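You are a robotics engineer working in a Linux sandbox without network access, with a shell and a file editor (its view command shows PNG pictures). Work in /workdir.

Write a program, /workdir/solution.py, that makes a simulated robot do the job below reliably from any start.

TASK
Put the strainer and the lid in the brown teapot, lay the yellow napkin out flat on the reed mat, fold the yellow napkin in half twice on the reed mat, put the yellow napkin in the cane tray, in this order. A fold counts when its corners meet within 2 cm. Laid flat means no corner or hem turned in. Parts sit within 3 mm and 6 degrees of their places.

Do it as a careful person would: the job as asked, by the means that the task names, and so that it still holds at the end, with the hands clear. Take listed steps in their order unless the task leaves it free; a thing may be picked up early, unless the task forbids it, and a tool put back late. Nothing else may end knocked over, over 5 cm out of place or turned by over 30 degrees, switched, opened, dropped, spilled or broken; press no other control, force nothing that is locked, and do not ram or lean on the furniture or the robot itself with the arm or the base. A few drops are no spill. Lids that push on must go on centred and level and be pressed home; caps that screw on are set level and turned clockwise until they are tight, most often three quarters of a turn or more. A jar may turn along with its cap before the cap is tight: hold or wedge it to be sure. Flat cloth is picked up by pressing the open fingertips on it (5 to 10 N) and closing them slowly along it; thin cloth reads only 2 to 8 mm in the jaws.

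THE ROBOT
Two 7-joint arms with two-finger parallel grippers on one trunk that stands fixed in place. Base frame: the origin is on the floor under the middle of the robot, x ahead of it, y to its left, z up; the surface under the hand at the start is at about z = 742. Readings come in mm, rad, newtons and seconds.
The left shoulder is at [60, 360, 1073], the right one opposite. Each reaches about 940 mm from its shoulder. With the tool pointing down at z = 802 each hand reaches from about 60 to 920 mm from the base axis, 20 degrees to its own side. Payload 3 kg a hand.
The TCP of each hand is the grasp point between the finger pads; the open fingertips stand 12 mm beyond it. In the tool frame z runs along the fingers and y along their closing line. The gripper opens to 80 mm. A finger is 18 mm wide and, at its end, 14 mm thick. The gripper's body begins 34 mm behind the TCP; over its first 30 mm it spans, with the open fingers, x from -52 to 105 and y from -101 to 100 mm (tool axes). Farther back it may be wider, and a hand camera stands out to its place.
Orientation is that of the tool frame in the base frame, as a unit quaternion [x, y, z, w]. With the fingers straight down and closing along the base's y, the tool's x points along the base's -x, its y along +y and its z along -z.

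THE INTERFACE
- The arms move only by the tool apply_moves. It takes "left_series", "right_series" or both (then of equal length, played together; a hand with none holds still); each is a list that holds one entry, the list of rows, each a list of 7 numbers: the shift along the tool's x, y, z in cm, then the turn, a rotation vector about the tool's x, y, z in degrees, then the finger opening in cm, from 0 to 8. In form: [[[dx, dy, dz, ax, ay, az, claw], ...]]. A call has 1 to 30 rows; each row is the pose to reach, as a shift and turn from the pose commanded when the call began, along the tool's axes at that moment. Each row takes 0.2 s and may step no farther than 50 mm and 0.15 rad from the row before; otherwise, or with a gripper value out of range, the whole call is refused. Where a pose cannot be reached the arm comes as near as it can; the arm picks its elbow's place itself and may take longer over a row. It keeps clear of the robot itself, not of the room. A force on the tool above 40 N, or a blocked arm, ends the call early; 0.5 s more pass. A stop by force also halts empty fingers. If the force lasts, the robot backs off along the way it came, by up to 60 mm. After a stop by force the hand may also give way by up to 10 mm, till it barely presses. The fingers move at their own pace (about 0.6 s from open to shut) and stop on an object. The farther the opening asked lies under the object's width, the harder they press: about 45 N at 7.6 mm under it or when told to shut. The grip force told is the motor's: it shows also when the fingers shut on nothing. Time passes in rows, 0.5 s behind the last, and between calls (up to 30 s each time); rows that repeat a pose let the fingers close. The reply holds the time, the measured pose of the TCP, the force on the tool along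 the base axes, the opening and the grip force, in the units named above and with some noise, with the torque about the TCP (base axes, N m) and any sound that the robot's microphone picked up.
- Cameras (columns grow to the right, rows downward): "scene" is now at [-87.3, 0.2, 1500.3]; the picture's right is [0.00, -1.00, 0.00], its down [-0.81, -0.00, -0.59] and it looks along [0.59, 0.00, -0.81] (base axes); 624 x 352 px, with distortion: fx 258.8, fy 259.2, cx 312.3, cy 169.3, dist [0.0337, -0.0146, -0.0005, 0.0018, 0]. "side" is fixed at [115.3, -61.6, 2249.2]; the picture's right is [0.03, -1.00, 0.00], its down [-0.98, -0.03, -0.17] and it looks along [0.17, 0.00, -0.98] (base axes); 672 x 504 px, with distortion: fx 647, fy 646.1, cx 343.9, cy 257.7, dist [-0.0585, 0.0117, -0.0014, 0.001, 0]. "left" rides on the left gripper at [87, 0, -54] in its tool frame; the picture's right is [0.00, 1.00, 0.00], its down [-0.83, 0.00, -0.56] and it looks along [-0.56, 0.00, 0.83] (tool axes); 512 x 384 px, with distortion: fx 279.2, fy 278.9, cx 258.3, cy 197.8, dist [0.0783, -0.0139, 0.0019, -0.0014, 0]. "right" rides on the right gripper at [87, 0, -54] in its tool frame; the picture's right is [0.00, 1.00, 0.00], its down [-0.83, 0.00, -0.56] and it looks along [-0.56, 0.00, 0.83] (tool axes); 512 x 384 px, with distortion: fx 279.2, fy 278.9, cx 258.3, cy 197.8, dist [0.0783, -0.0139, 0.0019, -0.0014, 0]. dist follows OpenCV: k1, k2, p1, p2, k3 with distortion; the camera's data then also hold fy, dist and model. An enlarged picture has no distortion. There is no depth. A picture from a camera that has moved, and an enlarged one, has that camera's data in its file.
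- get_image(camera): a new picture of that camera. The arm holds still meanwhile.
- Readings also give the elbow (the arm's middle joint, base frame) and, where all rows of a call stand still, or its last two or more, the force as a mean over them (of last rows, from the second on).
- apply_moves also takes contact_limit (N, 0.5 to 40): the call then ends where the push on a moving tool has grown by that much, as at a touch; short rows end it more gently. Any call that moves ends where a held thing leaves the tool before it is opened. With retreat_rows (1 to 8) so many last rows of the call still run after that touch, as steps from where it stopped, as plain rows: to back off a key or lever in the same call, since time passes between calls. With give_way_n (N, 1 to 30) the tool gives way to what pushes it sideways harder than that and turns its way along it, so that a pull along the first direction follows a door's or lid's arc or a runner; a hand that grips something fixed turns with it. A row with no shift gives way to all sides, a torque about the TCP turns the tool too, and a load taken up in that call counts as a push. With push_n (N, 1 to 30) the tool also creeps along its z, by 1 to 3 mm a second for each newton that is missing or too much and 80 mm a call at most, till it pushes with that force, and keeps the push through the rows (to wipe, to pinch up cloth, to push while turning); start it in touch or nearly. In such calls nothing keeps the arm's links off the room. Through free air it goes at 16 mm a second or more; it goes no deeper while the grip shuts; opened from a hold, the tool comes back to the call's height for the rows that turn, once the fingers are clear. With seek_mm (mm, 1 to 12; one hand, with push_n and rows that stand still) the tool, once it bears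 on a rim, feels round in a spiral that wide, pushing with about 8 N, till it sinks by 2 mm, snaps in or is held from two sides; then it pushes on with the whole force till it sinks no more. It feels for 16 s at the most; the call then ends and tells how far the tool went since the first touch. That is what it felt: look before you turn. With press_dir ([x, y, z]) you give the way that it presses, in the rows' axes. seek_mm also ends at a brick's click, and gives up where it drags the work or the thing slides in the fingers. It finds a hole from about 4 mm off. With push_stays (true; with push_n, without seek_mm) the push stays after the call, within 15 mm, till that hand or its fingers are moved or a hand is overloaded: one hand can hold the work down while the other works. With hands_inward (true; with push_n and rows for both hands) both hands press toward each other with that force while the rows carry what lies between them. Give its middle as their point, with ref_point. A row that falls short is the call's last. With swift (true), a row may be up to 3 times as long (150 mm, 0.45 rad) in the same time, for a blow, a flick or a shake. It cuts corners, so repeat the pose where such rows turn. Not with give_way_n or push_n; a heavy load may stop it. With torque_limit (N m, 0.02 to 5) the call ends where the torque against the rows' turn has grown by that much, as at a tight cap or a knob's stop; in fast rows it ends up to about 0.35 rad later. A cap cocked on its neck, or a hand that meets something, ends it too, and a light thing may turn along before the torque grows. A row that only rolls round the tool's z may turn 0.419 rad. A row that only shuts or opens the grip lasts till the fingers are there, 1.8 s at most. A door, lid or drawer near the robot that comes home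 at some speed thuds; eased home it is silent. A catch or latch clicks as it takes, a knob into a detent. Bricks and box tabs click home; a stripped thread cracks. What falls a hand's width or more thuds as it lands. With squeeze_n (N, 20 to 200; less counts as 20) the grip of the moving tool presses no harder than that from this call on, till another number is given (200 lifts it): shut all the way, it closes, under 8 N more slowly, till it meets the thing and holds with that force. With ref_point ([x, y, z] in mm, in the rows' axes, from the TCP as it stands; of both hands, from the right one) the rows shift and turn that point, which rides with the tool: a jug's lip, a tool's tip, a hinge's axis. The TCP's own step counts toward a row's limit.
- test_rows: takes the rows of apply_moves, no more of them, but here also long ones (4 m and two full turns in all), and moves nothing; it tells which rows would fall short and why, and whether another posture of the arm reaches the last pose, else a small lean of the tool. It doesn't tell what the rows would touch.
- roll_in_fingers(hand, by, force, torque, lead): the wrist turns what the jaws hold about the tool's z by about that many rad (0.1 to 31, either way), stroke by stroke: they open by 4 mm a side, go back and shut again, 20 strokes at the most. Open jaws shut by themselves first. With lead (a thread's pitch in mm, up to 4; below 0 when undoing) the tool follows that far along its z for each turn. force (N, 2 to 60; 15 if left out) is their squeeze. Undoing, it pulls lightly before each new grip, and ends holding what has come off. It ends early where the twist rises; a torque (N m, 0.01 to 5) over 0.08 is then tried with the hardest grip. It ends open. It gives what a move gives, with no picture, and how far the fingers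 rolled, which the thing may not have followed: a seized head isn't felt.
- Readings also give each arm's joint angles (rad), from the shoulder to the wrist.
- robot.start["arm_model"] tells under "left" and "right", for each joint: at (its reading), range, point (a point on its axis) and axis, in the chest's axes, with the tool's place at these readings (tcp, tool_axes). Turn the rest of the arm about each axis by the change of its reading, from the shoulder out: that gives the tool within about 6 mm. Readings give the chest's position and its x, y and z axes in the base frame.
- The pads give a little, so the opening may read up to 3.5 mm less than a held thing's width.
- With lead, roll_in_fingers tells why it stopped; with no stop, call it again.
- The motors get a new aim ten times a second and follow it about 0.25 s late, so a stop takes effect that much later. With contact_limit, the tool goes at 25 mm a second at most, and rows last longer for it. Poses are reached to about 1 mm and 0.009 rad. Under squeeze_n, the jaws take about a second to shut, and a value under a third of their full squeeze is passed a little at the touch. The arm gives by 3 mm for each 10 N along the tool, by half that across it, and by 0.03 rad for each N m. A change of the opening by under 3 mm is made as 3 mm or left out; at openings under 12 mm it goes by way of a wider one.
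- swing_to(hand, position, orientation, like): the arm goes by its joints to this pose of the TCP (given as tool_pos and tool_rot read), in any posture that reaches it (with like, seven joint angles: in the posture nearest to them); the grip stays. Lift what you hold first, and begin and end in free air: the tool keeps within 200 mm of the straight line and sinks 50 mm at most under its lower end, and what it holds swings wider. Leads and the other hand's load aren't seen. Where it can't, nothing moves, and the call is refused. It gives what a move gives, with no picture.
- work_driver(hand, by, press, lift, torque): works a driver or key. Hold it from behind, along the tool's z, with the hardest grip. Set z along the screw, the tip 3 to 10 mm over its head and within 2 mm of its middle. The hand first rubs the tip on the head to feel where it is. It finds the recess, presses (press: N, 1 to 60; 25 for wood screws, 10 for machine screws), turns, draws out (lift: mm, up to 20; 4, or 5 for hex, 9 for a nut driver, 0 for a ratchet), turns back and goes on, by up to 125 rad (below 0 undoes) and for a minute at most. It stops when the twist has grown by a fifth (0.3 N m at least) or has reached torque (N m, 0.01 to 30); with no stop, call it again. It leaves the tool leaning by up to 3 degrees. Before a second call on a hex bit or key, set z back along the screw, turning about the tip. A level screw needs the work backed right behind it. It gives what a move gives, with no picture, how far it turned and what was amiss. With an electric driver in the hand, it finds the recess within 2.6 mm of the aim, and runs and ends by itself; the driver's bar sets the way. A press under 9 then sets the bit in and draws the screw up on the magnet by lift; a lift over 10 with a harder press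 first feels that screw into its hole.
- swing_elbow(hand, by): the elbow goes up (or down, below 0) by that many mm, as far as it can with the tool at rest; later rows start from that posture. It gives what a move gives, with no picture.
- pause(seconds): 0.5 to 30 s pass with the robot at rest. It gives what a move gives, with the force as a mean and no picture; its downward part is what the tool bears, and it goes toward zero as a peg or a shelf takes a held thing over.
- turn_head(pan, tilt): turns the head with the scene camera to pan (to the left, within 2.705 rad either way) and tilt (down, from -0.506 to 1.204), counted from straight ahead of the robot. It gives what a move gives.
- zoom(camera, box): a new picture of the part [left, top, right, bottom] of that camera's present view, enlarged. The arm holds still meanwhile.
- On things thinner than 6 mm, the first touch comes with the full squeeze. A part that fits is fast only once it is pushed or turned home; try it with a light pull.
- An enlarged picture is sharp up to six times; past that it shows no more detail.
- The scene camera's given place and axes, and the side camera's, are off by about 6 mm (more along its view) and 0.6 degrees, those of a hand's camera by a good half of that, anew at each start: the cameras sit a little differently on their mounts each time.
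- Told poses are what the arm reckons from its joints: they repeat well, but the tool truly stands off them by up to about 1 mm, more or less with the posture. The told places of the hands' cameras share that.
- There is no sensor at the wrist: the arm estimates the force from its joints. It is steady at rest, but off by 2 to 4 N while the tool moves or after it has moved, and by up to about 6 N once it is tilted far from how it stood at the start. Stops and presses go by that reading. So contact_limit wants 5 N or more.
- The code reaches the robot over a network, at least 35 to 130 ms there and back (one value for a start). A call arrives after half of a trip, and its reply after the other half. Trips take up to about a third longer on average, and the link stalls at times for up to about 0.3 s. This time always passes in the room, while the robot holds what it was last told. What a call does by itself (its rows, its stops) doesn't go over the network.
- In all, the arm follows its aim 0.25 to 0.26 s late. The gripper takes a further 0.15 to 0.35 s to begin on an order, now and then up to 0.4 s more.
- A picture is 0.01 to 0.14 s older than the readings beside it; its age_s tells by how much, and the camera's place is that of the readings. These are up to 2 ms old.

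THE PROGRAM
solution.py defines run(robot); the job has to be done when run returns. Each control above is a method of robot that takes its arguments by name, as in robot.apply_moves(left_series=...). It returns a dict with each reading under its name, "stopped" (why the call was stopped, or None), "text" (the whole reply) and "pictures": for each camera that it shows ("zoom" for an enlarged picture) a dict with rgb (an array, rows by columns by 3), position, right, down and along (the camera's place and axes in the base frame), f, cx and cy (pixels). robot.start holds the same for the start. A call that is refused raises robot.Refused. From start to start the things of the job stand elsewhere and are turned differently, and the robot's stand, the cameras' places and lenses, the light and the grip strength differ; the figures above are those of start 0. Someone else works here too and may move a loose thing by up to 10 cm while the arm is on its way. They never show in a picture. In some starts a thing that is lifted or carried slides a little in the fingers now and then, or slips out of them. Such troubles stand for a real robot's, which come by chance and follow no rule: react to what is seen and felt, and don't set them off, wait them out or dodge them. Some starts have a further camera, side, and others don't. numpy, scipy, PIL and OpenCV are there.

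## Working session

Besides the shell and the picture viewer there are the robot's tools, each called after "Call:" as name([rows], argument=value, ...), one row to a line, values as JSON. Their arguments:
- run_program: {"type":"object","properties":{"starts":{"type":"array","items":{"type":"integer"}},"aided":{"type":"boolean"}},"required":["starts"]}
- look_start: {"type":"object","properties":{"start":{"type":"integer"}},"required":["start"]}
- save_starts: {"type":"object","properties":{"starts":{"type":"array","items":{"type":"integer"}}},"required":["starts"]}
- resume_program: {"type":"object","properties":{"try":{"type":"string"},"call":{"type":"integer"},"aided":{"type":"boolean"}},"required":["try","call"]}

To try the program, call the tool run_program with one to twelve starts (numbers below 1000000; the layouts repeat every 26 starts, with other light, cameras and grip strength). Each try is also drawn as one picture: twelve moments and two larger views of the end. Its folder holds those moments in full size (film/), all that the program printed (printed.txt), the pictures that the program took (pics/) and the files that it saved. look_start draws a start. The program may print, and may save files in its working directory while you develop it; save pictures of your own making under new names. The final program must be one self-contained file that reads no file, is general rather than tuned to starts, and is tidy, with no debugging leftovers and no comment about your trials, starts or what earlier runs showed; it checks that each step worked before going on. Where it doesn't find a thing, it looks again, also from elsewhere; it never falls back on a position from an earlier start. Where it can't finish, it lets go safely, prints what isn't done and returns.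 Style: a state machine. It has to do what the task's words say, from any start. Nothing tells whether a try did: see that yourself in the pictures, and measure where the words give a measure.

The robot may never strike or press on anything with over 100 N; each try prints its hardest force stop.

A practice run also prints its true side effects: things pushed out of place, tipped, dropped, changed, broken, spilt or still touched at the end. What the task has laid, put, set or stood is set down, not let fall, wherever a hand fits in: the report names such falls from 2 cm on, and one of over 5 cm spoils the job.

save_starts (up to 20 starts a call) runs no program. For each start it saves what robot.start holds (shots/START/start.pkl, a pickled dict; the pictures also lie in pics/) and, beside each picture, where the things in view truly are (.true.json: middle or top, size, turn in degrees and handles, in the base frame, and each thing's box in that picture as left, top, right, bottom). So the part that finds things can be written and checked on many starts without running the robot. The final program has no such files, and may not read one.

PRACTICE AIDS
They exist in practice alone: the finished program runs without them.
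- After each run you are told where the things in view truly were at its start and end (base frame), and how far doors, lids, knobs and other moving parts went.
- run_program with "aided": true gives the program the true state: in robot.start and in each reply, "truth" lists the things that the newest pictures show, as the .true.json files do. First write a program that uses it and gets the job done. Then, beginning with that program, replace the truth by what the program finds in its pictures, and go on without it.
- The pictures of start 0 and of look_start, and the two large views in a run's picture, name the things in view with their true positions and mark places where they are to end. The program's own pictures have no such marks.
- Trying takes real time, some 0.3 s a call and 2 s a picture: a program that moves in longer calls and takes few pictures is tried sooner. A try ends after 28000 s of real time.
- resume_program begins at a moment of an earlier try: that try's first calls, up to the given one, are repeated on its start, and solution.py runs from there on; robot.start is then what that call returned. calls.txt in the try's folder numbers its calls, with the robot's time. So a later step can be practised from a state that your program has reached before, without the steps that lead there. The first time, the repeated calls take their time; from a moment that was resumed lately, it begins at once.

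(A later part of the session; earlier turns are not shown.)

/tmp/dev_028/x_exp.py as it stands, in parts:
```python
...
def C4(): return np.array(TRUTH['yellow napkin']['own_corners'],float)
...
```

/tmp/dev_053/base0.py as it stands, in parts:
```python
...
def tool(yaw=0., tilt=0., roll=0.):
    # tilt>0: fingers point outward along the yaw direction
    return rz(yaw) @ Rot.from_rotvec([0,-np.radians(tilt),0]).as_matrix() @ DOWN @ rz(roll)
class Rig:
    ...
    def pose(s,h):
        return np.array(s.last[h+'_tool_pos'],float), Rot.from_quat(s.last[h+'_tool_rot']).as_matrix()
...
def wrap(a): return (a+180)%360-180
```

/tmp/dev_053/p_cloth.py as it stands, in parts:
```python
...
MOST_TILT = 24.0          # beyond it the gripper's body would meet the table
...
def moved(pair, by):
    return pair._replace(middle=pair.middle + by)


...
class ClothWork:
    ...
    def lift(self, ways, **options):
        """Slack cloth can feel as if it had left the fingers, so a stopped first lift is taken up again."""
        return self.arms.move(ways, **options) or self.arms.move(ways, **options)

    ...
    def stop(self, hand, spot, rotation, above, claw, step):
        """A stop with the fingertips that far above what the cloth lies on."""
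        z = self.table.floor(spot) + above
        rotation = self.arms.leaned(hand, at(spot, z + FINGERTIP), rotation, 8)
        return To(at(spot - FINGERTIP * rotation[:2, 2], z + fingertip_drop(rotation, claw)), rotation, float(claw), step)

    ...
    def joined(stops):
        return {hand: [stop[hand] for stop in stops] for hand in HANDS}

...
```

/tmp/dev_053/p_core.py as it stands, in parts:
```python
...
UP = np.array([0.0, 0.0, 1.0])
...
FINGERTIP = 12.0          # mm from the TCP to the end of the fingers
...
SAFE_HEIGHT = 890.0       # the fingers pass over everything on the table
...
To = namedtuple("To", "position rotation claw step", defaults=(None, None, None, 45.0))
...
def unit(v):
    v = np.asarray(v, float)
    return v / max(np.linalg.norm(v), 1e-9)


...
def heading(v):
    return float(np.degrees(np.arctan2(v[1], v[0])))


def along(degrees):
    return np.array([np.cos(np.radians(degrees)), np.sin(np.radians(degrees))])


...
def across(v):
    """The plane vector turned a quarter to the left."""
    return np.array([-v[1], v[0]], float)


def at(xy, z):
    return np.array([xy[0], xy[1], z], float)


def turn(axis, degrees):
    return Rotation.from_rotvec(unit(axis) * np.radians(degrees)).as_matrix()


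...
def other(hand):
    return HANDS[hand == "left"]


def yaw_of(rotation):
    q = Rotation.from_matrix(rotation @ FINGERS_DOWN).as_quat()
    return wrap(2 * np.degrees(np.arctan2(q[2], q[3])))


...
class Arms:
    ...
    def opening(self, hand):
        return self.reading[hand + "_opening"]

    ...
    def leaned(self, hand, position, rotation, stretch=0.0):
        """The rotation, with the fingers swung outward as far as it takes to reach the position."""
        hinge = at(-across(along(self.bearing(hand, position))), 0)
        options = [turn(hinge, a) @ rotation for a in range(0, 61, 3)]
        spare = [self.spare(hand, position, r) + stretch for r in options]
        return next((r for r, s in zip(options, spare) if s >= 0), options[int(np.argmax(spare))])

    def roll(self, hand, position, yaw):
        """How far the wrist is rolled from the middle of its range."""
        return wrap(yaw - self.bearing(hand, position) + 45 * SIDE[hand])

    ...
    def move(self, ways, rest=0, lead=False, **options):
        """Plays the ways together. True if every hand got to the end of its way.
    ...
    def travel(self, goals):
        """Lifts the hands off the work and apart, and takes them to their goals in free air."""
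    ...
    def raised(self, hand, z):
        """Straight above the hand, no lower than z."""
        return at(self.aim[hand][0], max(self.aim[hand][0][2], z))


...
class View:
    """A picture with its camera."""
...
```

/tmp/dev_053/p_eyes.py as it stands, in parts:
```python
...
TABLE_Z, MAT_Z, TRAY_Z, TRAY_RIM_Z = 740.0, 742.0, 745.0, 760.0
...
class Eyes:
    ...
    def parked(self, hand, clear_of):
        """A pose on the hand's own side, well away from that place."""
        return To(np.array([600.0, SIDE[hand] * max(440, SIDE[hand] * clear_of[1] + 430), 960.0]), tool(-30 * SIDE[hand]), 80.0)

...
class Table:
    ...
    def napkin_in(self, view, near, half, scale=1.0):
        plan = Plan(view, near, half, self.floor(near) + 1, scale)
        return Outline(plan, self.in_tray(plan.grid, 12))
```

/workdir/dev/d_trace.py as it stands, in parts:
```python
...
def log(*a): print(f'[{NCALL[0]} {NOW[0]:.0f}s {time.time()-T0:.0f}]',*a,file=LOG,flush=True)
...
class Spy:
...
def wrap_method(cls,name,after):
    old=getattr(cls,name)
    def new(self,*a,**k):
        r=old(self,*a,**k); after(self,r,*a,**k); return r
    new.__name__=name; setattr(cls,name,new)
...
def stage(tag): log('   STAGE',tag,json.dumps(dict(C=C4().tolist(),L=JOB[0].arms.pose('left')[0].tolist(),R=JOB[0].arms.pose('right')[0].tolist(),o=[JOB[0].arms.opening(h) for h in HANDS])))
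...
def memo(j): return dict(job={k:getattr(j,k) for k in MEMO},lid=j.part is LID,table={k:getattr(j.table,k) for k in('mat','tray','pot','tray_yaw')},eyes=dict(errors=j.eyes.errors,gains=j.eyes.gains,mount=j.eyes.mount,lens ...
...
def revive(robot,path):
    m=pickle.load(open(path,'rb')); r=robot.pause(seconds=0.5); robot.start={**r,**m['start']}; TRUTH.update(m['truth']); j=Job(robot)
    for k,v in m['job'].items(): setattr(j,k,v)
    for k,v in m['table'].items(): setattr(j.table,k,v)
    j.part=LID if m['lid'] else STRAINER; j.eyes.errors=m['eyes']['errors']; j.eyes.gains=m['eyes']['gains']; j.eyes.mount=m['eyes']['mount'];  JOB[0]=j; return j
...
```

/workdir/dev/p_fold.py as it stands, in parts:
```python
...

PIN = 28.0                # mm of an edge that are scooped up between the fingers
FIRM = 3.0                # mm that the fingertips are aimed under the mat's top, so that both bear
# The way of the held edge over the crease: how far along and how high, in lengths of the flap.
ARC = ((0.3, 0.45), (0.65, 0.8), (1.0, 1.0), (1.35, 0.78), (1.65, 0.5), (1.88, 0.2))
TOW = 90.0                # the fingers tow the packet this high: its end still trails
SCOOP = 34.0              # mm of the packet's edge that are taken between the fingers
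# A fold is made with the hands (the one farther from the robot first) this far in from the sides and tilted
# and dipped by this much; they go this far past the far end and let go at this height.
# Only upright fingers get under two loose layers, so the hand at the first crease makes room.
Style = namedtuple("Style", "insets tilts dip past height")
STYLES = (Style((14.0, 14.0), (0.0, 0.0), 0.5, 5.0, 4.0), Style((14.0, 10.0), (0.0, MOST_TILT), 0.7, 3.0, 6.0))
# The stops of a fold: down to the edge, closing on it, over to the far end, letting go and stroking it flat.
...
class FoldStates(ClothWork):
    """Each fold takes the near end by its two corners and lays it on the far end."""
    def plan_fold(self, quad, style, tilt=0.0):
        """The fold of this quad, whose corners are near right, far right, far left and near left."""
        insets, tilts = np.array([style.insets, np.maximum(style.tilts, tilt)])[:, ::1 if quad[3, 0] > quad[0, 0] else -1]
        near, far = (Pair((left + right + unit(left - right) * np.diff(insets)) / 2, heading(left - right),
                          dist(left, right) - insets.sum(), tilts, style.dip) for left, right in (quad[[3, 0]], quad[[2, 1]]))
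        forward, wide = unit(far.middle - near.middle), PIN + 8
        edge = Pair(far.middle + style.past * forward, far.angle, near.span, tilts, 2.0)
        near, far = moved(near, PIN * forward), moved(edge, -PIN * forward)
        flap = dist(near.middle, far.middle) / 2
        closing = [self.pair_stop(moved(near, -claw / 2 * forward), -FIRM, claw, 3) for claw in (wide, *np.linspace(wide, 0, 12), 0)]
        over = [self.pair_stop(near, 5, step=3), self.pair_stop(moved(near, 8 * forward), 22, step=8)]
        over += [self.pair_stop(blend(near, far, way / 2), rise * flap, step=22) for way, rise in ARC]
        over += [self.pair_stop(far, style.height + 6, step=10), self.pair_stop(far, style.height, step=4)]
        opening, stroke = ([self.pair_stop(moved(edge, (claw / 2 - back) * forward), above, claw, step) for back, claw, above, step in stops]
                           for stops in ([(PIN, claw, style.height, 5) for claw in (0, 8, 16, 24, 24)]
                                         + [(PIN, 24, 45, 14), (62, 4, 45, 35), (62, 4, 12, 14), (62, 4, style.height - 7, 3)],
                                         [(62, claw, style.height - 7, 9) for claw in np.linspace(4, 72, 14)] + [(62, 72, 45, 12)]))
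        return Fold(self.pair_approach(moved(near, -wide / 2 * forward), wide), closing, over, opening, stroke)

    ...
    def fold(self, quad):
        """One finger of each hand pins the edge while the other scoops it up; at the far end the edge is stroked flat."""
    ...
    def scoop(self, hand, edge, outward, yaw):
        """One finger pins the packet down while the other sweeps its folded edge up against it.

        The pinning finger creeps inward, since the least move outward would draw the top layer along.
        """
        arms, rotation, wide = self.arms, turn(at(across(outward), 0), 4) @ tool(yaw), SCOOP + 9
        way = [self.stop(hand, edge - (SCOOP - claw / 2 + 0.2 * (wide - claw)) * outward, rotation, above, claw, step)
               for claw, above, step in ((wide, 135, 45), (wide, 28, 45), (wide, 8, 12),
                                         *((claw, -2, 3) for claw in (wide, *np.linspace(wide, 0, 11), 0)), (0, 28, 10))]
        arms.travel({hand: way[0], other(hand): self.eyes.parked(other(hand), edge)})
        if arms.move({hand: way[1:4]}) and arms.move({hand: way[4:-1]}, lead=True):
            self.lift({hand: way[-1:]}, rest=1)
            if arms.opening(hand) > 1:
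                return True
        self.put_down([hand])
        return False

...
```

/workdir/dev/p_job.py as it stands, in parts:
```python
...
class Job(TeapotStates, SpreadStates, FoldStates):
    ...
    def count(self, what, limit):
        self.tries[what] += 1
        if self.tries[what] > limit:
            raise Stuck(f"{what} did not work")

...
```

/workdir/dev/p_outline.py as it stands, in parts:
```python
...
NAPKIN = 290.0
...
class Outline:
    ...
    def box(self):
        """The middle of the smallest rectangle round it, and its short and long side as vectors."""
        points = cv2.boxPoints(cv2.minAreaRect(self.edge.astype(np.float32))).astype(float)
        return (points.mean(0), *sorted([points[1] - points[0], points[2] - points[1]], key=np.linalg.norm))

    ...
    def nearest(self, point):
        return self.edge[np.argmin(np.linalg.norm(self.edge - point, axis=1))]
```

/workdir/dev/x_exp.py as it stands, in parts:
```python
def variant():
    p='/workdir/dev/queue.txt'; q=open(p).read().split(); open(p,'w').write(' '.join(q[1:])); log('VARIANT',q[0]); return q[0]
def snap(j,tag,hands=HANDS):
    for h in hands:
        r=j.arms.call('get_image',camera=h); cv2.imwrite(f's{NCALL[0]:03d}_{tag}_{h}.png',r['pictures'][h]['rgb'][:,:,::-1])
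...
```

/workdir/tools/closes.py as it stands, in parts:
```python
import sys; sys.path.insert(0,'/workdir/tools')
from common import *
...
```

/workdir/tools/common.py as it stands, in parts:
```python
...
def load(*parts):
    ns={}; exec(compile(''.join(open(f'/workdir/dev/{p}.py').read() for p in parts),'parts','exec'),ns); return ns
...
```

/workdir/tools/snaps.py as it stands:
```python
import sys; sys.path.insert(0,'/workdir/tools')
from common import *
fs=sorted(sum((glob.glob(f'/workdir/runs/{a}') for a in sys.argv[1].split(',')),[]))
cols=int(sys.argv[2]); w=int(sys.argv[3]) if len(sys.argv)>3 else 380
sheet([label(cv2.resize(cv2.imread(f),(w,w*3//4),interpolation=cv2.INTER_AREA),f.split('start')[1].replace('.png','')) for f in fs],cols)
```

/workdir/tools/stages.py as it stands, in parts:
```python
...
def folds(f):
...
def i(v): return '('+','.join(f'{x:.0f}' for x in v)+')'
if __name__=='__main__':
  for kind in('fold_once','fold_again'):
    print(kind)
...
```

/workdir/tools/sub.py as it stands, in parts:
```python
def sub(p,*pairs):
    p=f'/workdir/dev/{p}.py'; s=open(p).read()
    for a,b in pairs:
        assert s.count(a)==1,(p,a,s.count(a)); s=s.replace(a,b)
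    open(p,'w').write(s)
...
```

Call:
resume_program(try="054_start137", call=154, aided=true)

```text
start 137: the program ran to its end; ended at 289 s after 13 calls; force stops 0; side effects: none; picture: runs/058_start137/film.png
truly, at the start (base frame, mm): teapot strainer middle [672.0, 234.0, 768.0], turned -63.0 degrees; brown teapot lid middle [681.0, 424.0, 756.0], turned 13.0 degrees; yellow napkin middle [468.0, 339.0, 760.0], its own corners [[391.0, 335.0, 741.0], [465.0, 270.0, 741.0], [586.0, 335.0, 741.0], [418.0, 376.0, 759.0]], 22% lying open; reed mat top [565.0, -20.0, 742.0], turned 0.0 degrees; tea tray top [547.0, -370.0, 745.0], turned -90.0 degrees; brown teapot middle [670.0, -370.0, 785.0], turned -90.0 degrees; cane tray middle [547.0, -370.0, 751.0], turned -90.0 degrees
truly, at the end (base frame, mm): teapot strainer middle [669.0, -373.0, 808.0], turned -65.0 degrees; brown teapot lid middle [669.0, -373.0, 846.0], turned 13.0 degrees; yellow napkin middle [570.0, 55.0, 745.0], its own corners [[713.0, 40.0, 744.0], [703.0, 45.0, 743.0], [502.0, 188.0, 748.0], [500.0, 183.0, 748.0]], 48% lying open; reed mat top [565.0, -20.0, 742.0], turned 0.0 degrees; tea tray top [547.0, -370.0, 745.0], turned -90.0 degrees; brown teapot middle [670.0, -370.0, 785.0], turned -90.0 degrees; cane tray middle [547.0, -370.0, 751.0], turned -90.0 degrees
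```

```bash
cd /workdir; cat runs/05[678]*/log.txt | grep -v 'lift True\|move False' | cut -c1-130; python3 tools/snaps.py '05[678]*/s0*.png' 6 300
```

```text
[1 258s 6] VARIANT 1.3,6,28
[3 266s 18] TIPS down z 1.1 F [-4.6  0.2 15.4] o 36.0 [ -9  14 -12] [-11  14 -12]
[4 269s 33] TIPS shut z 1.5 F [-3.  -0.4 17.2] o 9.2 [ 1 14 -8] [-3 14 -8]
[5 271s 43] TIPS lift z 22.2 F [-1.8 -1.4  0.3] o 9.2 [-1 16 -6] [-3 14 -8]
[7 274s 61] TIPS open z 1.0 F [-2.6  0.8 14.3] o 36.0 [ 7 15  0] [-4 16 -4]
[9 278s 80] TIPS shut z 1.5 F [-4.4  0.6 18.8] o 8.2 [ 2 10  2] [-3 15 -4]
[10 280s 91] TIPS lift z 22.4 F [-2.  -1.3  0.4] o 8.2 [ 2 11  2] [-3 15 -5]
[12 283s 106] TIPS open z 1.5 F [-3.   0.3 13.9] o 36.3 [ 9 22 -2] [-4 17 -8]
[14 287s 122] TIPS shut z 1.8 F [-5.1  0.4 17. ] o 8.2 [ 1 19 -1] [-3 15 -7]
[15 289s 131] TIPS lift z 22.0 F [ 0.1 -1.8 -0.4] o 8.2 [ 2 21 -4] [-2 14 -8]
[19 297s 156] TIPS down z 1.3 F [-3.7  1.8 12.7] o 36.6 [ -9 -19  -6] [ -8 -17 -12]
[20 301s 177] TIPS shut z 1.9 F [ 1.6 -2.2 11.6] o 4.0 [ 0 -7 -1] [  0 -16  -9]
[21 303s 188] TIPS lift z 22.5 F [-1.4 -0.8  0.1] o 2.6 [-1 -8  0] [ -1 -15 -10]
[1 258s 2] VARIANT 0.7,3,28
[3 266s 15] TIPS down z 1.4 F [-2.9 -0.5  9. ] o 36.0 [ -9  14 -12] [-11  15 -12]
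[4 269s 32] TIPS shut z 1.7 F [-3.1 -1.2 10.6] o 2.6 [  0  10 -13] [  0  14 -11]
[5 271s 41] TIPS lift z 22.0 F [-0.4 -1.7 -0.5] o 2.3 [  0  10 -13] [  0  13 -11]
[9 279s 64] TIPS down z 1.5 F [-1.6 -0.9  7. ] o 36.6 [ -9 -19  -6] [ -7 -16 -12]
[10 283s 76] TIPS shut z 1.9 F [ 1.3 -2.4  6.2] o 4.0 [ -2 -17  -6] [ -2 -15 -10]
[11 285s 83] TIPS lift z 22.7 F [ 0.4 -2.6 -0.9] o 2.6 [  0 -18 -10] [  0 -15 -10]
[1 258s 1] VARIANT 1.3,6,40
[3 266s 10] TIPS down z 1.1 F [-4.5 -2.5 15.1] o 47.9 [-15  14 -10] [-16  15  -7]
[4 269s 22] TIPS shut z 1.7 F [-4.2  1.1 16.2] o 5.0 [ 0  7 -2] [-1 13 -2]
[5 271s 29] TIPS lift z 22.1 F [-1.1 -1.5 -0.3] o 3.3 [ 0  6 -1] [-1 13  0]
[9 280s 48] TIPS down z 1.1 F [-1.7 -0.3 10.4] o 48.8 [-14 -19  -6] [-13 -16 -12]
[10 284s 61] TIPS shut z 1.5 F [ 1.8 -2.5 10.3] o 4.3 [ -2 -16  -4] [ -2 -16 -12]
[11 286s 67] TIPS lift z 22.2 F [-0.6 -0.8  0.4] o 3.0 [  0 -16  -4] [  0 -16 -13]
```

View /tmp/m.png

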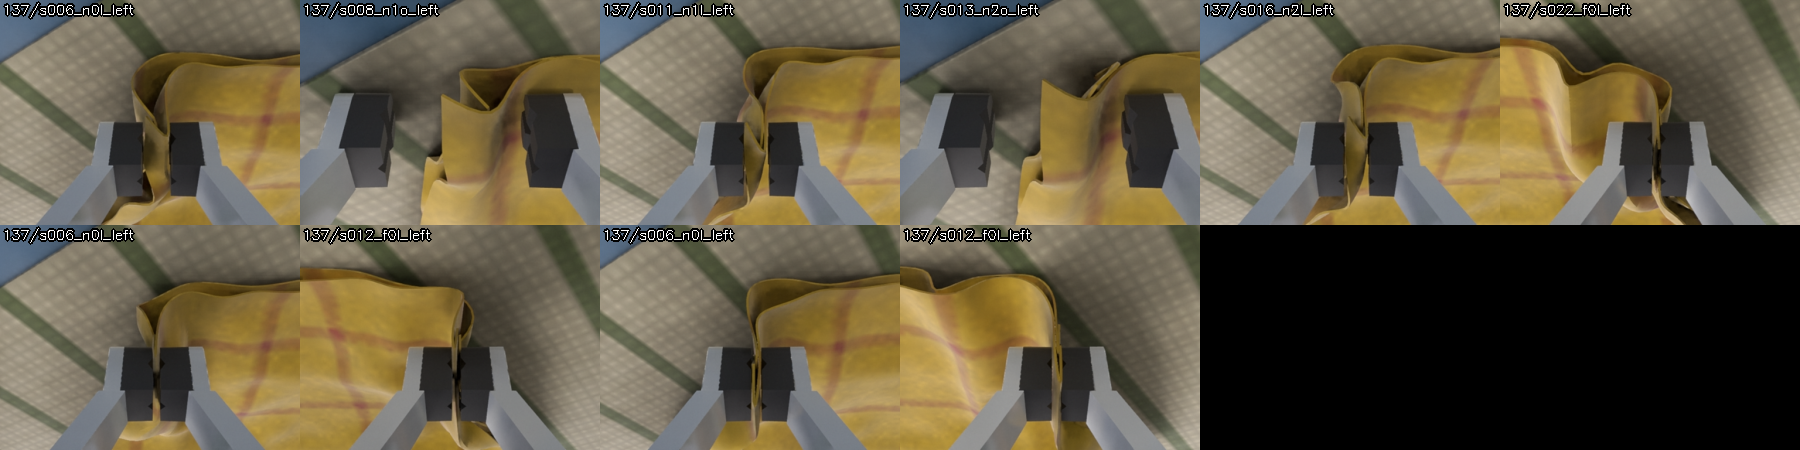

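```bash
cd /workdir; cat > /tmp/fr.py <<'E'
import sys; sys.path.insert(0,'/workdir/tools')
from stages import *
for run in sys.argv[1:]:
  for f in sorted(glob.glob(f'/workdir/runs/{run}*/log.txt')):
    T=open(f).read()
    for c in folds(f):
        if c['kind']!='fold_again': continue
        Q=c['Q']; d=(Q[1:3].mean(0)-Q[[0,3]].mean(0)); d/=np.linalg.norm(d); s=np.array([-d[1],d[0]]); M=np.array([[*d,0],[*s,0],[0,0,1]])
        S=c['st']; C0=S['start']['C']; o=np.argsort(C0[:,:2]@d); src,dst=o[:2],o[2:]; h='R' if (C0[src,:2].mean(0)-Q.mean(0))@s<0 else 'L'
        err=[M@(S['done']['C'][a]-S['done']['C'][dst].mean(0)) for a in src]
        fr=[M@(S['grip'][h]-C0[a])-[8,0,0] for a in src]
        seg=T[T.rindex('STATE fold_again'):]; seg=seg[:seg.index('STAGE grip')] if 'STAGE grip' in seg else ''
        print(f.split('start')[1].split('/')[0],h,'o',S['grip']['o'][int(h=='R')],'tests',seg.count('TEST'),*[f'| free {x[0]:.0f} side {abs(x[1]):.0f} z{C0[a][2]-742:.0f} end{i(e)}' for x,a,e in zip(fr,src,err)],S['grip'][h].round())
E
python3 /tmp/fr.py 053 054
```

```text
104 L o 2.3 tests 0 | free 27 side 14 z1 end(-13,5,14) | free 10 side 18 z15 end(-4,10,-0) [450. 154. 775.]
106 R o 1.9 tests 0 | free 29 side 13 z11 end(19,4,-0) | free 29 side 13 z9 end(5,3,4) [ 607. -243.  778.]
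108 L o 2.2 tests 0 | free 28 side 11 z6 end(-8,1,1) | free 14 side 6 z5 end(-11,3,1) [510. 161. 776.]
109 L o 2.7 tests 0 | free 28 side 12 z1 end(-4,4,10) | free 26 side 14 z11 end(3,8,2) [506. 258. 775.]
112 R o 2.7 tests 0 | free 27 side 17 z2 end(4,2,7) | free 12 side 16 z3 end(-7,8,4) [ 550. -257.  777.]
116 L o 2.2 tests 0 | free 28 side 6 z5 end(-1,-4,7) | free 21 side 11 z14 end(-2,7,3) [552. 262. 777.]
117 R o 2.2 tests 0 | free 32 side 8 z1 end(-1,6,14) | free 23 side 15 z11 end(9,-4,-0) [ 551. -309.  776.]
119 L o 2.2 tests 0 | free 28 side 17 z3 end(-8,9,8) | free 17 side 19 z9 end(9,3,4) [545. 207. 775.]
120 R o 3.2 tests 0 | free 26 side 10 z6 end(3,-6,6) | free 25 side 13 z8 end(1,-8,2) [ 456. -200.  776.]
124 R o 2.0 tests 1 | free 34 side 1 z2 end(-7,4,4) | free 28 side 13 z11 end(-13,-18,-4) [ 462. -299.  777.]
127 R o 2.2 tests 0 | free 30 side 11 z1 end(-6,-4,17) | free 23 side 12 z10 end(3,-5,6) [ 553. -209.  776.]
129 R o 7.5 tests 0 | free 30 side 14 z1 end(-151,129,3) | free 24 side 13 z13 end(-0,-4,-1) [ 557. -349.  775.]
131 L o 2.1 tests 0 | free 29 side 12 z3 end(4,4,4) | free 28 side 14 z7 end(10,3,10) [471. 164. 776.]
133 R o 2.4 tests 0 | free 30 side 5 z7 end(14,1,2) | free 26 side 16 z1 end(-23,-5,12) [ 556. -199.  776.]
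136 R o 1.7 tests 0 | free 25 side 14 z8 end(10,1,11) | free 24 side 15 z1 end(-89,126,5) [ 560. -202.  777.]
137 L o 9.2 tests 0 | free 26 side 14 z8 end(1,3,12) | free 24 side 14 z2 end(-142,-129,24) [502. 158. 776.]
139 R o 1.6 tests 0 | free 25 side 7 z16 end(5,-3,1) | free 21 side 15 z1 end(-92,113,7) [ 553. -202.  775.]
140 R o 1.8 tests 0 | free 27 side 8 z12 end(-1,-2,10) | free 20 side 15 z3 end(-143,129,8) [ 504. -103.  776.]
141 R o 1.9 tests 0 | free 26 side 11 z1 end(-5,13,12) | free 23 side 14 z1 end(-146,138,-4) [ 554. -204.  776.]
144 R o 7.7 tests 0 | free 29 side 12 z3 end(-30,-1,15) | free 25 side 14 z5 end(5,-7,7) [ 511. -148.  777.]
148 R o 8.2 tests 0 | free 28 side 4 z7 end(9,6,6) | free 15 side 5 z1 end(-5,11,12) [ 552. -201.  776.]
149 R o 2.1 tests 0 | free 28 side 14 z2 end(7,-3,4) | free 26 side 14 z7 end(14,-3,4) [ 455. -199.  776.]
151 R o 5.6 tests 0 | free 31 side 12 z3 end(1,-8,10) | free 27 side 9 z6 end(4,-5,10) [ 463. -202.  776.]
152 R o 7.2 tests 0 | free 26 side 18 z6 end(1,-13,6) | free 26 side 15 z6 end(1,-11,5) [ 503. -148.  778.]
```

```bash
cd /workdir; cat > /tmp/e.py <<'E'
import sys; sys.path.insert(0,'/workdir/tools')
from sub import *
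sub('p_fold',
('''PIN = 28.0                # mm of an edge that are scooped up between the fingers
''',''),
('SCOOP = 34.0','SCOOP = 40.0'),
('''# A fold is made with the hands (the one farther from the robot first) this far in from the sides and tilted
# and dipped by this much; they go this far past the far end and let go at this height.
''','''# A fold is made with the hands (the one farther from the robot first) this far in from the sides and tilted
# and dipped by this much; they scoop up this bite of the edge, go this far past the far end and let go at this height.
'''),
('"insets tilts dip past height"','"insets tilts dip bite past height"'),
('(0.0, 0.0), 0.5, 5.0, 4.0), Style((14.0, 10.0), (0.0, MOST_TILT), 0.7, 3.0, 6.0))','(0.0, 0.0), 0.5, 28.0, 5.0, 4.0),\n          Style((14.0, 10.0), (0.0, MOST_TILT), 0.7, 38.0, 4.0, 6.0))'),
('forward, wide = unit(far.middle - near.middle), PIN + 8','forward, bite, wide = unit(far.middle - near.middle), style.bite, style.bite + 8'),
('moved(near, PIN * forward), moved(edge, -PIN * forward)','moved(near, bite * forward), moved(edge, -bite * forward)'),
('[(PIN, claw, style.height, 5)','[(bite, claw, style.height, 5)'),('[(PIN, 24, 45, 14), (62, 4, 45, 35), (62, 4, 12, 14), (62, 4, style.height - 7, 3)]','[(bite, 24, 50, 14), (66, 4, 50, 35), (66, 4, 12, 14), (66, 4, style.height - 7, 3)]'),
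('[(62, claw, style.height - 7, 9) for claw in np.linspace(4, 72, 14)] + [(62, 72, 45, 12)]','[(66, claw, style.height - 7, 9) for claw in np.linspace(4, 76, 14)] + [(66, 76, 45, 12)]'),
('turn(at(across(outward), 0), 4) @ tool(yaw)','turn(at(across(outward), 0), SDIP) @ tool(yaw)'),
('(claw, -2, 3) for claw','(claw, -SFIRM, 3) for claw'),('TOW = 90.0 ','SDIP,SFIRM=1.5,5\nTOW = 90.0 '))
E
python3 /tmp/e.py; cat >> dev/x_lab2.py <<'E'
def own(tag,d):
    C=C4(); D=np.linalg.norm(C[:,None]-C,axis=-1).max(); s=across(d); b=C[C[:,2].argmin()] if not HOOK.get('ref') else C[HOOK['ref']]
    log('OWN',tag,*[np.array([(c-b)[:2]@d,(c-b)[:2]@s,c[2]-742]).round().astype(int) for c in C],f'3D {D:.0f}',JOB[0].arms.opening('right'))
E
cat dev/x_lab2.py - > dev/x_exp.py <<'E'
def run(robot):
    global SDIP,SFIRM
    j=revive(Spy(robot),'/workdir/runs/054_start137/memo0151_check_fold.pkl'); a=j.arms; HOOK['ref']=1
    q=np.array([[397.4, 74.8], [655.0, -94.6], [724.2, 27.2], [479.5, 189.1]]); d=unit(q[1]-q[0])
    STATE[0]='fold_again'; log('STATE fold_again'); HOOK['did']='fold_again'; FoldStates.carry_over=lambda s,st: (stage('grip'),s.arms.move(s.joined(st),rest=1),stage('arc7'))[1]
    s=j.fold(q); own('folded',d); snap(j,'folded')
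    STATE[0]='check_fold'; s=s(); pickle.dump(memo(j),open('memo_end.pkl','wb')); log('CALL'); STATE[0]='stow'
    wrap_method(FoldStates,'scoop',lambda s,r,*a: (own('scooped',d),snap(j,'scooped',['right'])))
    s=s(); own('stowed',along(90)); snap(j,'stowed',['right'])
E
tools/mk.sh 640 x_exp.py
```

```text
1751 ../solution.py
```

Call:
resume_program(try="054_start137", call=154, aided=true)

```text
start 137: the program ran to its end; ended at 321 s after 25 calls; force stops 0; side effects: none; picture: runs/059_start137/film.png
truly, at the start (base frame, mm): teapot strainer middle [672.0, 234.0, 768.0], turned -63.0 degrees; brown teapot lid middle [681.0, 424.0, 756.0], turned 13.0 degrees; yellow napkin middle [468.0, 339.0, 760.0], its own corners [[391.0, 335.0, 741.0], [465.0, 270.0, 741.0], [586.0, 335.0, 741.0], [418.0, 376.0, 759.0]], 22% lying open; reed mat top [565.0, -20.0, 742.0], turned 0.0 degrees; tea tray top [547.0, -370.0, 745.0], turned -90.0 degrees; brown teapot middle [670.0, -370.0, 785.0], turned -90.0 degrees; cane tray middle [547.0, -370.0, 751.0], turned -90.0 degrees
truly, at the end (base frame, mm): teapot strainer middle [669.0, -373.0, 808.0], turned -65.0 degrees; brown teapot lid middle [669.0, -373.0, 846.0], turned 13.0 degrees; yellow napkin middle [496.0, -368.0, 748.0], its own corners [[429.0, -290.0, 750.0], [430.0, -293.0, 746.0], [424.0, -310.0, 754.0], [431.0, -300.0, 760.0]], 26% lying open; reed mat top [565.0, -20.0, 742.0], turned 0.0 degrees; tea tray top [547.0, -370.0, 745.0], turned -90.0 degrees; cane tray middle [547.0, -370.0, 751.0], turned -90.0 degrees; brown teapot middle [670.0, -370.0, 785.0], turned -90.0 degrees
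```

```bash
cd /workdir; cat runs/059*/log.txt | grep -v 'STAGE' | cut -c1-170; python3 tools/stages.py 059;  python3 tools/snaps.py '059*/s0*.png' 4 440
```

```text
[1 258s 2] STATE fold_again
[1 258s 2]    QUAD [[397.4, 74.8], [655.0, -94.6], [724.2, 27.2], [479.5, 189.1]]
[5 270s 38]    lift True [(2.6, 21.5), (8.6, 14.0)] open 0.44 near 11 all 249 [[722, 24, 754], [721, 27, 743], [511, 154, 774], [516, 161, 776]]
[9 286s 101]    fold check_fold [626.8   7.7] [-0.8  0.6]
[9 286s 101] OWN folded [5 2 4] [0 0 1] [-8  3  9] [-2  1 14] 3D 14 75.6
[13 292s 110] NAPKIN after fold_again area 27 box [152.7 154.5] flaws  open 0.27 near 8 all 14 [[730, 23, 746], [725, 24, 743], [720, 31, 751], [724, 26, 756]] 
[16 296s 116]    pot None [('rainer', [669.0, -373.0, 808.0], 0), ('ot lid', [669.0, -373.0, 846.0], 0), ('teapot', [670.0, -370.0, 785.0], 0)]
[16 296s 116]    tray [ 549.7 -371. ] 0 [547.0, -370.0, 751.0]
[16 296s 116] CALL
[20 309s 156]    lift True [(8.9, 19.1)] open 0.23 near 9 all 14 [[742, 22, 746], [737, 23, 743], [731, 30, 751], [735, 24, 756]]
[20 309s 156] OWN scooped [5 2 4] [0 0 1] [-9  3  9] [-2  0 14] 3D 14 8.9
[24 321s 232] OWN stowed [3 1 8] [0 0 4] [-17   6  12] [-7 -1 18] 3D 21 24.1
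fold_once
fold_again
137 V o [2.6, 8.6] L pre (-1,0,6) (-2,2,-11) tips (1,11,0) (0,3,-2) drag (5,-2) (7,1) end (-4,0,12) (-10,2,6) (-2,-1,-2)
```

View /tmp/m.png

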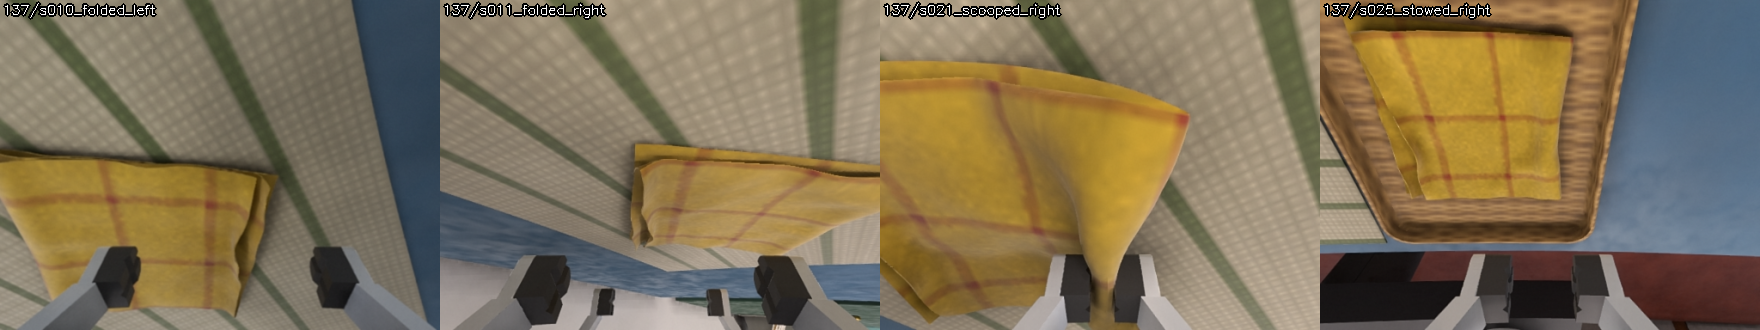

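```bash
cd /workdir; tail -12 runs/059_start137/calls.txt | head -4; cat >> dev/x_lab2.py <<'E'
def stow2(j,bite=40,dip=1.5,firm=5,tow=90,release='pin',side2=0,pics=True):
    arms=a=j.arms; table=j.table; hand='right'
    middle,*sides=j.napkin.box(); side=max(sides,key=lambda s:abs(unit(s)@j.crease_side)); v=unit(side)*np.sign(side@j.crease_side)
    u=across(v)*np.sign(across(v)@(C4()[:,:2].mean(0)-middle)); outward=-u if side2 else v
    direction=along(table.tray_yaw-90); edge=j.napkin.nearest(middle+outward*74+(side2-1 if side2 else 0)*v)
    end=table.tray-50*along(table.tray_yaw)+(NAPKIN/4-bite+8)*direction; swing=wrap(heading(direction)-heading(outward))
    yaw=min((heading(outward)+90,heading(outward)-90),key=lambda y:max(abs(arms.roll(hand,edge,y)),abs(arms.roll(hand,end,y+swing))))
    D=lambda:-turn(UP,yaw_of(a.pose(hand)[1])-yaw)[:2,:2]@v
    R,wide=turn(at(across(outward),0),dip)@tool(yaw),bite+9
    way=[j.stop(hand,edge-(bite-c/2+.1*(wide-c))*outward,R,above,c,step) for c,above,step in((wide,135,45),(wide,28,45),(wide,8,12),*((c,-firm,3) for c in(wide,*np.linspace(wide,0,12),0)),(0,28,10))]
    a.travel({hand:way[0],other(hand):j.eyes.parked(other(hand),edge)}); own('start',D())
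    a.move({hand:way[1:4]}); a.move({hand:way[4:-1]},lead=True); own('shut',D()); j.lift({hand:way[-1:]},rest=1); own('lift',D()); pics and snap(j,'lift',[hand])
    knots=np.array([arms.aim[hand][0][:2],edge+10*outward+30*direction,end-280*direction,end-220*direction]); way=[]
    for share in np.linspace(0,1,9)[1:]:
        spot=np.array([1,3,3,1])*share**np.arange(4)*(1-share)**np.arange(3,-1,-1)@knots; point=at(spot,MAT_Z+FINGERTIP+40+(tow-60)*share)
        way.append(To(point,arms.leaned(hand,point,tool(yaw+swing*min(1.4*share,1))),step=20))
    way+=[To(at(end-back*direction,TRAY_Z+FINGERTIP+above),step=step) for back,above,step in((165,tow-3,20),(75,tow-3,18),(42,56,15),(15,28,15),(0,9,8))]
    for k0,k1 in[(0,8)]+[(k,k+1) for k in range(8,len(way))]:
        a.move({hand:way[k0:k1]}); own(f'tow{k1}',D())
        if pics and k1 in(10,13): snap(j,f'tow{k1}',[hand])
    R=a.aim[hand][1]
    if release=='pin':
        R2=turn(at(across(direction),0),-1.)@R
        a.move({hand:[j.stop(hand,end,R,-2,0,4)]*2}); own('pressed',D())
        a.move({hand:[j.stop(hand,end+c/2*direction,R2,-2,c,5) for c in np.linspace(0,bite+14,10)]},lead=True,rest=1); own('opened',D()); pics and snap(j,'opened',[hand])
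    else:
        a.move({hand:[To(),To(at(end+12*direction,a.aim[hand][0][2]),claw=24.,step=4),To()]}); own('opened',D()); pics and snap(j,'opened',[hand])
    a.move({hand:[To(a.raised(hand,TRAY_Z+50),step=10),To(a.raised(hand,SAFE_HEIGHT),step=25)]}); own('away',D()); snap(j,'away',[hand])
E
cat dev/x_lab2.py - > dev/x_exp.py <<'E'
def run(robot):
    j=revive(Spy(robot),'/workdir/runs/059_start137/memo_end.pkl'); a=j.arms; HOOK['ref']=1; STATE[0]='lab'
    d=pickle.load(open(sorted(__import__('glob').glob('/workdir/runs/059_start137/v*napkin.pkl'))[0],'rb')); v=View.__new__(View); v.__dict__.update(d['view']); v.rgb=v.rgb.astype(np.float32)
    j.napkin=j.table.napkin_in(v,d['c'],280)
    stow2(j,**eval('dict('+variant()+')'))
E
echo "release='pin' side2=1,release='pin' bite=30,firm=3,release='free'" > dev/queue.txt; tools/mk.sh 640 x_exp.py
```

```text
168 291.9 s zoom
169 295.5 s apply_moves
170 295.5 s get_image
171 299.2 s apply_moves
1775 ../solution.py
```

Call:
resume_program(try="059_start137", call=170, aided=true)

```text
start 137: the program ran to its end; ended at 327 s after 19 calls; force stops 0; side effects: none; picture: runs/060_start137/film.png
truly, at the start (base frame, mm): teapot strainer middle [672.0, 234.0, 768.0], turned -63.0 degrees; brown teapot lid middle [681.0, 424.0, 756.0], turned 13.0 degrees; yellow napkin middle [468.0, 339.0, 760.0], its own corners [[391.0, 335.0, 741.0], [465.0, 270.0, 741.0], [586.0, 335.0, 741.0], [418.0, 376.0, 759.0]], 22% lying open; reed mat top [565.0, -20.0, 742.0], turned 0.0 degrees; tea tray top [547.0, -370.0, 745.0], turned -90.0 degrees; brown teapot middle [670.0, -370.0, 785.0], turned -90.0 degrees; cane tray middle [547.0, -370.0, 751.0], turned -90.0 degrees
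truly, at the end (base frame, mm): teapot strainer middle [668.0, -376.0, 808.0], turned -64.0 degrees; brown teapot lid middle [668.0, -375.0, 846.0], turned 14.0 degrees; yellow napkin middle [500.0, -364.0, 748.0], its own corners [[432.0, -288.0, 750.0], [434.0, -289.0, 746.0], [430.0, -305.0, 754.0], [435.0, -297.0, 760.0]], 26% lying open; reed mat top [565.0, -20.0, 742.0], turned 0.0 degrees; tea tray top [546.0, -375.0, 745.0], turned -89.0 degrees; cane tray middle [546.0, -375.0, 751.0], turned -89.0 degrees; brown teapot middle [669.0, -373.0, 785.0], turned -89.0 degrees
```

Call:
resume_program(try="059_start137", call=170, aided=true)

```text
start 137: the program ran to its end; ended at 326 s after 19 calls; force stops 0; side effects: none; picture: runs/061_start137/film.png
truly, at the start (base frame, mm): teapot strainer middle [672.0, 234.0, 768.0], turned -63.0 degrees; brown teapot lid middle [681.0, 424.0, 756.0], turned 13.0 degrees; yellow napkin middle [468.0, 339.0, 760.0], its own corners [[391.0, 335.0, 741.0], [465.0, 270.0, 741.0], [586.0, 335.0, 741.0], [418.0, 376.0, 759.0]], 22% lying open; reed mat top [565.0, -20.0, 742.0], turned 0.0 degrees; tea tray top [547.0, -370.0, 745.0], turned -90.0 degrees; brown teapot middle [670.0, -370.0, 785.0], turned -90.0 degrees; cane tray middle [547.0, -370.0, 751.0], turned -90.0 degrees
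truly, at the end (base frame, mm): teapot strainer middle [668.0, -376.0, 808.0], turned -64.0 degrees; brown teapot lid middle [668.0, -375.0, 846.0], turned 14.0 degrees; yellow napkin middle [499.0, -370.0, 749.0], its own corners [[571.0, -301.0, 750.0], [563.0, -291.0, 746.0], [562.0, -301.0, 757.0], [565.0, -303.0, 760.0]], 26% lying open; reed mat top [565.0, -20.0, 742.0], turned 0.0 degrees; tea tray top [546.0, -375.0, 745.0], turned -89.0 degrees; cane tray middle [546.0, -375.0, 751.0], turned -89.0 degrees; brown teapot middle [669.0, -373.0, 785.0], turned -89.0 degrees
```

Call:
resume_program(try="059_start137", call=170, aided=true)

```text
start 137: the program ran to its end; ended at 323 s after 18 calls; force stops 0; side effects: none; picture: runs/062_start137/film.png
truly, at the start (base frame, mm): teapot strainer middle [672.0, 234.0, 768.0], turned -63.0 degrees; brown teapot lid middle [681.0, 424.0, 756.0], turned 13.0 degrees; yellow napkin middle [468.0, 339.0, 760.0], its own corners [[391.0, 335.0, 741.0], [465.0, 270.0, 741.0], [586.0, 335.0, 741.0], [418.0, 376.0, 759.0]], 22% lying open; reed mat top [565.0, -20.0, 742.0], turned 0.0 degrees; tea tray top [547.0, -370.0, 745.0], turned -90.0 degrees; brown teapot middle [670.0, -370.0, 785.0], turned -90.0 degrees; cane tray middle [547.0, -370.0, 751.0], turned -90.0 degrees
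truly, at the end (base frame, mm): teapot strainer middle [669.0, -373.0, 808.0], turned -65.0 degrees; brown teapot lid middle [669.0, -373.0, 846.0], turned 13.0 degrees; yellow napkin middle [499.0, -377.0, 749.0], its own corners [[431.0, -302.0, 750.0], [432.0, -306.0, 746.0], [409.0, -340.0, 753.0], [432.0, -310.0, 760.0]], 27% lying open; reed mat top [565.0, -20.0, 742.0], turned 0.0 degrees; tea tray top [547.0, -370.0, 745.0], turned -90.0 degrees; cane tray middle [547.0, -370.0, 751.0], turned -90.0 degrees; brown teapot middle [670.0, -370.0, 785.0], turned -90.0 degrees
```

```bash
cd /workdir; cat runs/06[012]*/log.txt | grep -v 'STAGE' | cut -c1-130;  python3 tools/snaps.py '06[012]*/s0*.png' 5 360
```

```text
[1 297s 120] VARIANT release='pin'
[2 300s 123] OWN start [5 2 4] [0 0 1] [-8  3  9] [-2  1 14] 3D 14 48.8
[4 306s 150] OWN shut [5 3 4] [0 0 1] [-7  3  9] [-1  2 14] 3D 14 10.2
[5 308s 156]    lift True [(8.6, 18.3)] 
[5 308s 156] OWN lift [6 2 4] [0 0 1] [-10   2   9] [-1  0 14] 3D 17 8.6
[7 313s 179] OWN tow8 [5 1 4] [0 0 1] [-12   5   9] [-3  0 14] 3D 18 6.3
[8 314s 184] OWN tow9 [5 2 3] [0 0 1] [-10   4   3] [-2  0 13] 3D 15 6.3
[9 316s 192] OWN tow10 [ 5  3 13] [0 0 7] [-9  6 26] [ 3  0 27] 3D 22 6.3
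[11 317s 202] OWN tow11 [ 1  2 10] [0 0 4] [-15   4  12] [-7 -1 19] 3D 17 6.3
[12 318s 209] OWN tow12 [2 1 8] [0 0 4] [-15   4  12] [-7 -2 18] 3D 18 6.3
[13 319s 216] OWN tow13 [1 1 8] [0 0 4] [-16   4  12] [-8 -1 18] 3D 18 6.3
[15 321s 227] OWN pressed [1 2 8] [0 0 3] [-15   4  12] [-7 -1 18] 3D 18 6.3
[16 324s 247] OWN opened [1 2 8] [0 0 3] [-16   3  12] [-8 -1 18] 3D 19 53.8
[18 326s 255] OWN away [1 2 8] [0 0 4] [-16   4  12] [-8 -1 18] 3D 18 54.1
[1 297s 2] VARIANT side2=1,release='pin'
[2 302s 7] OWN start [5 2 4] [0 0 1] [-8  3  9] [-2  1 14] 3D 14 48.8
[4 308s 29] OWN shut [6 2 4] [0 0 1] [-8  3  8] [-1  0 14] 3D 15 4.0
[5 309s 36]    lift True [(3.6, 22.2)] 
[5 309s 36] OWN lift [5 1 3] [0 0 1] [-7  3  5] [-1  0 13] 3D 13 3.6
[7 313s 60] OWN tow8 [6 1 2] [0 0 1] [-6  5  3] [2 1 9] 3D 13 3.6
[8 314s 69] OWN tow9 [6 1 2] [0 0 1] [-3  7  1] [ 2  3 10] 3D 11 3.6
[9 316s 80] OWN tow10 [ 7 -9  5] [0 0 4] [ 0 -5  7] [ 5 -9 10] 3D 12 3.6
[11 317s 92] OWN tow11 [  8 -10   6] [0 0 4] [ 0 -7 10] [  5 -11  13] 3D 15 3.6
[12 318s 100] OWN tow12 [  7 -10   8] [0 0 4] [-1 -8 14] [  2 -12  17] 3D 18 3.6
[13 319s 109] OWN tow13 [  8 -10   8] [0 0 4] [ -1 -10  15] [  2 -12  18] 3D 19 3.6
[15 321s 119] OWN pressed [  9 -10   8] [0 0 4] [ 0 -9 15] [  3 -12  18] 3D 19 3.6
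[16 324s 139] OWN opened [  8 -10   8] [0 0 4] [ -1 -11  15] [  2 -13  18] 3D 19 53.5
[18 326s 148] OWN away [  8 -10   8] [0 0 4] [ -1 -10  15] [  2 -12  18] 3D 19 54.1
[1 297s 2] VARIANT bite=30,firm=3,release='free'
[2 300s 5] OWN start [5 2 4] [0 0 1] [-8  3  9] [-2  1 14] 3D 14 39.3
[4 306s 30] OWN shut [5 2 4] [0 0 1] [-7  3  9] [-1  1 14] 3D 13 2.6
[5 307s 37]    lift True [(2.6, 22.2)] 
[5 307s 37] OWN lift [4 3 4] [0 0 1] [-12   3   8] [-1  0 14] 3D 16 2.6
[7 312s 65] OWN tow8 [5 2 4] [0 0 1] [-24  14   5] [-1  1 14] 3D 31 2.6
[8 313s 72] OWN tow9 [5 3 4] [0 0 1] [-26  13   1] [-1  1 14] 3D 33 2.6
[9 315s 81] OWN tow10 [ 1  3 11] [0 0 4] [-36  15   4] [-12   2  20] 3D 40 2.6
[11 316s 92] OWN tow11 [4 2 8] [0 0 4] [-35  19  12] [-4  0 18] 3D 43 2.6
[12 317s 102] OWN tow12 [3 2 8] [0 0 4] [-35  21  11] [-4  1 18] 3D 43 2.6
[13 319s 112] OWN tow13 [4 1 8] [0 0 4] [-35  22  11] [-4  0 17] 3D 44 2.6
[15 321s 124] OWN opened [4 1 8] [0 0 4] [-34  23  11] [-4  0 18] 3D 44 23.8
[17 323s 131] OWN away [4 1 8] [0 0 4] [-34  23  11] [-4  0 18] 3D 44 23.8
```

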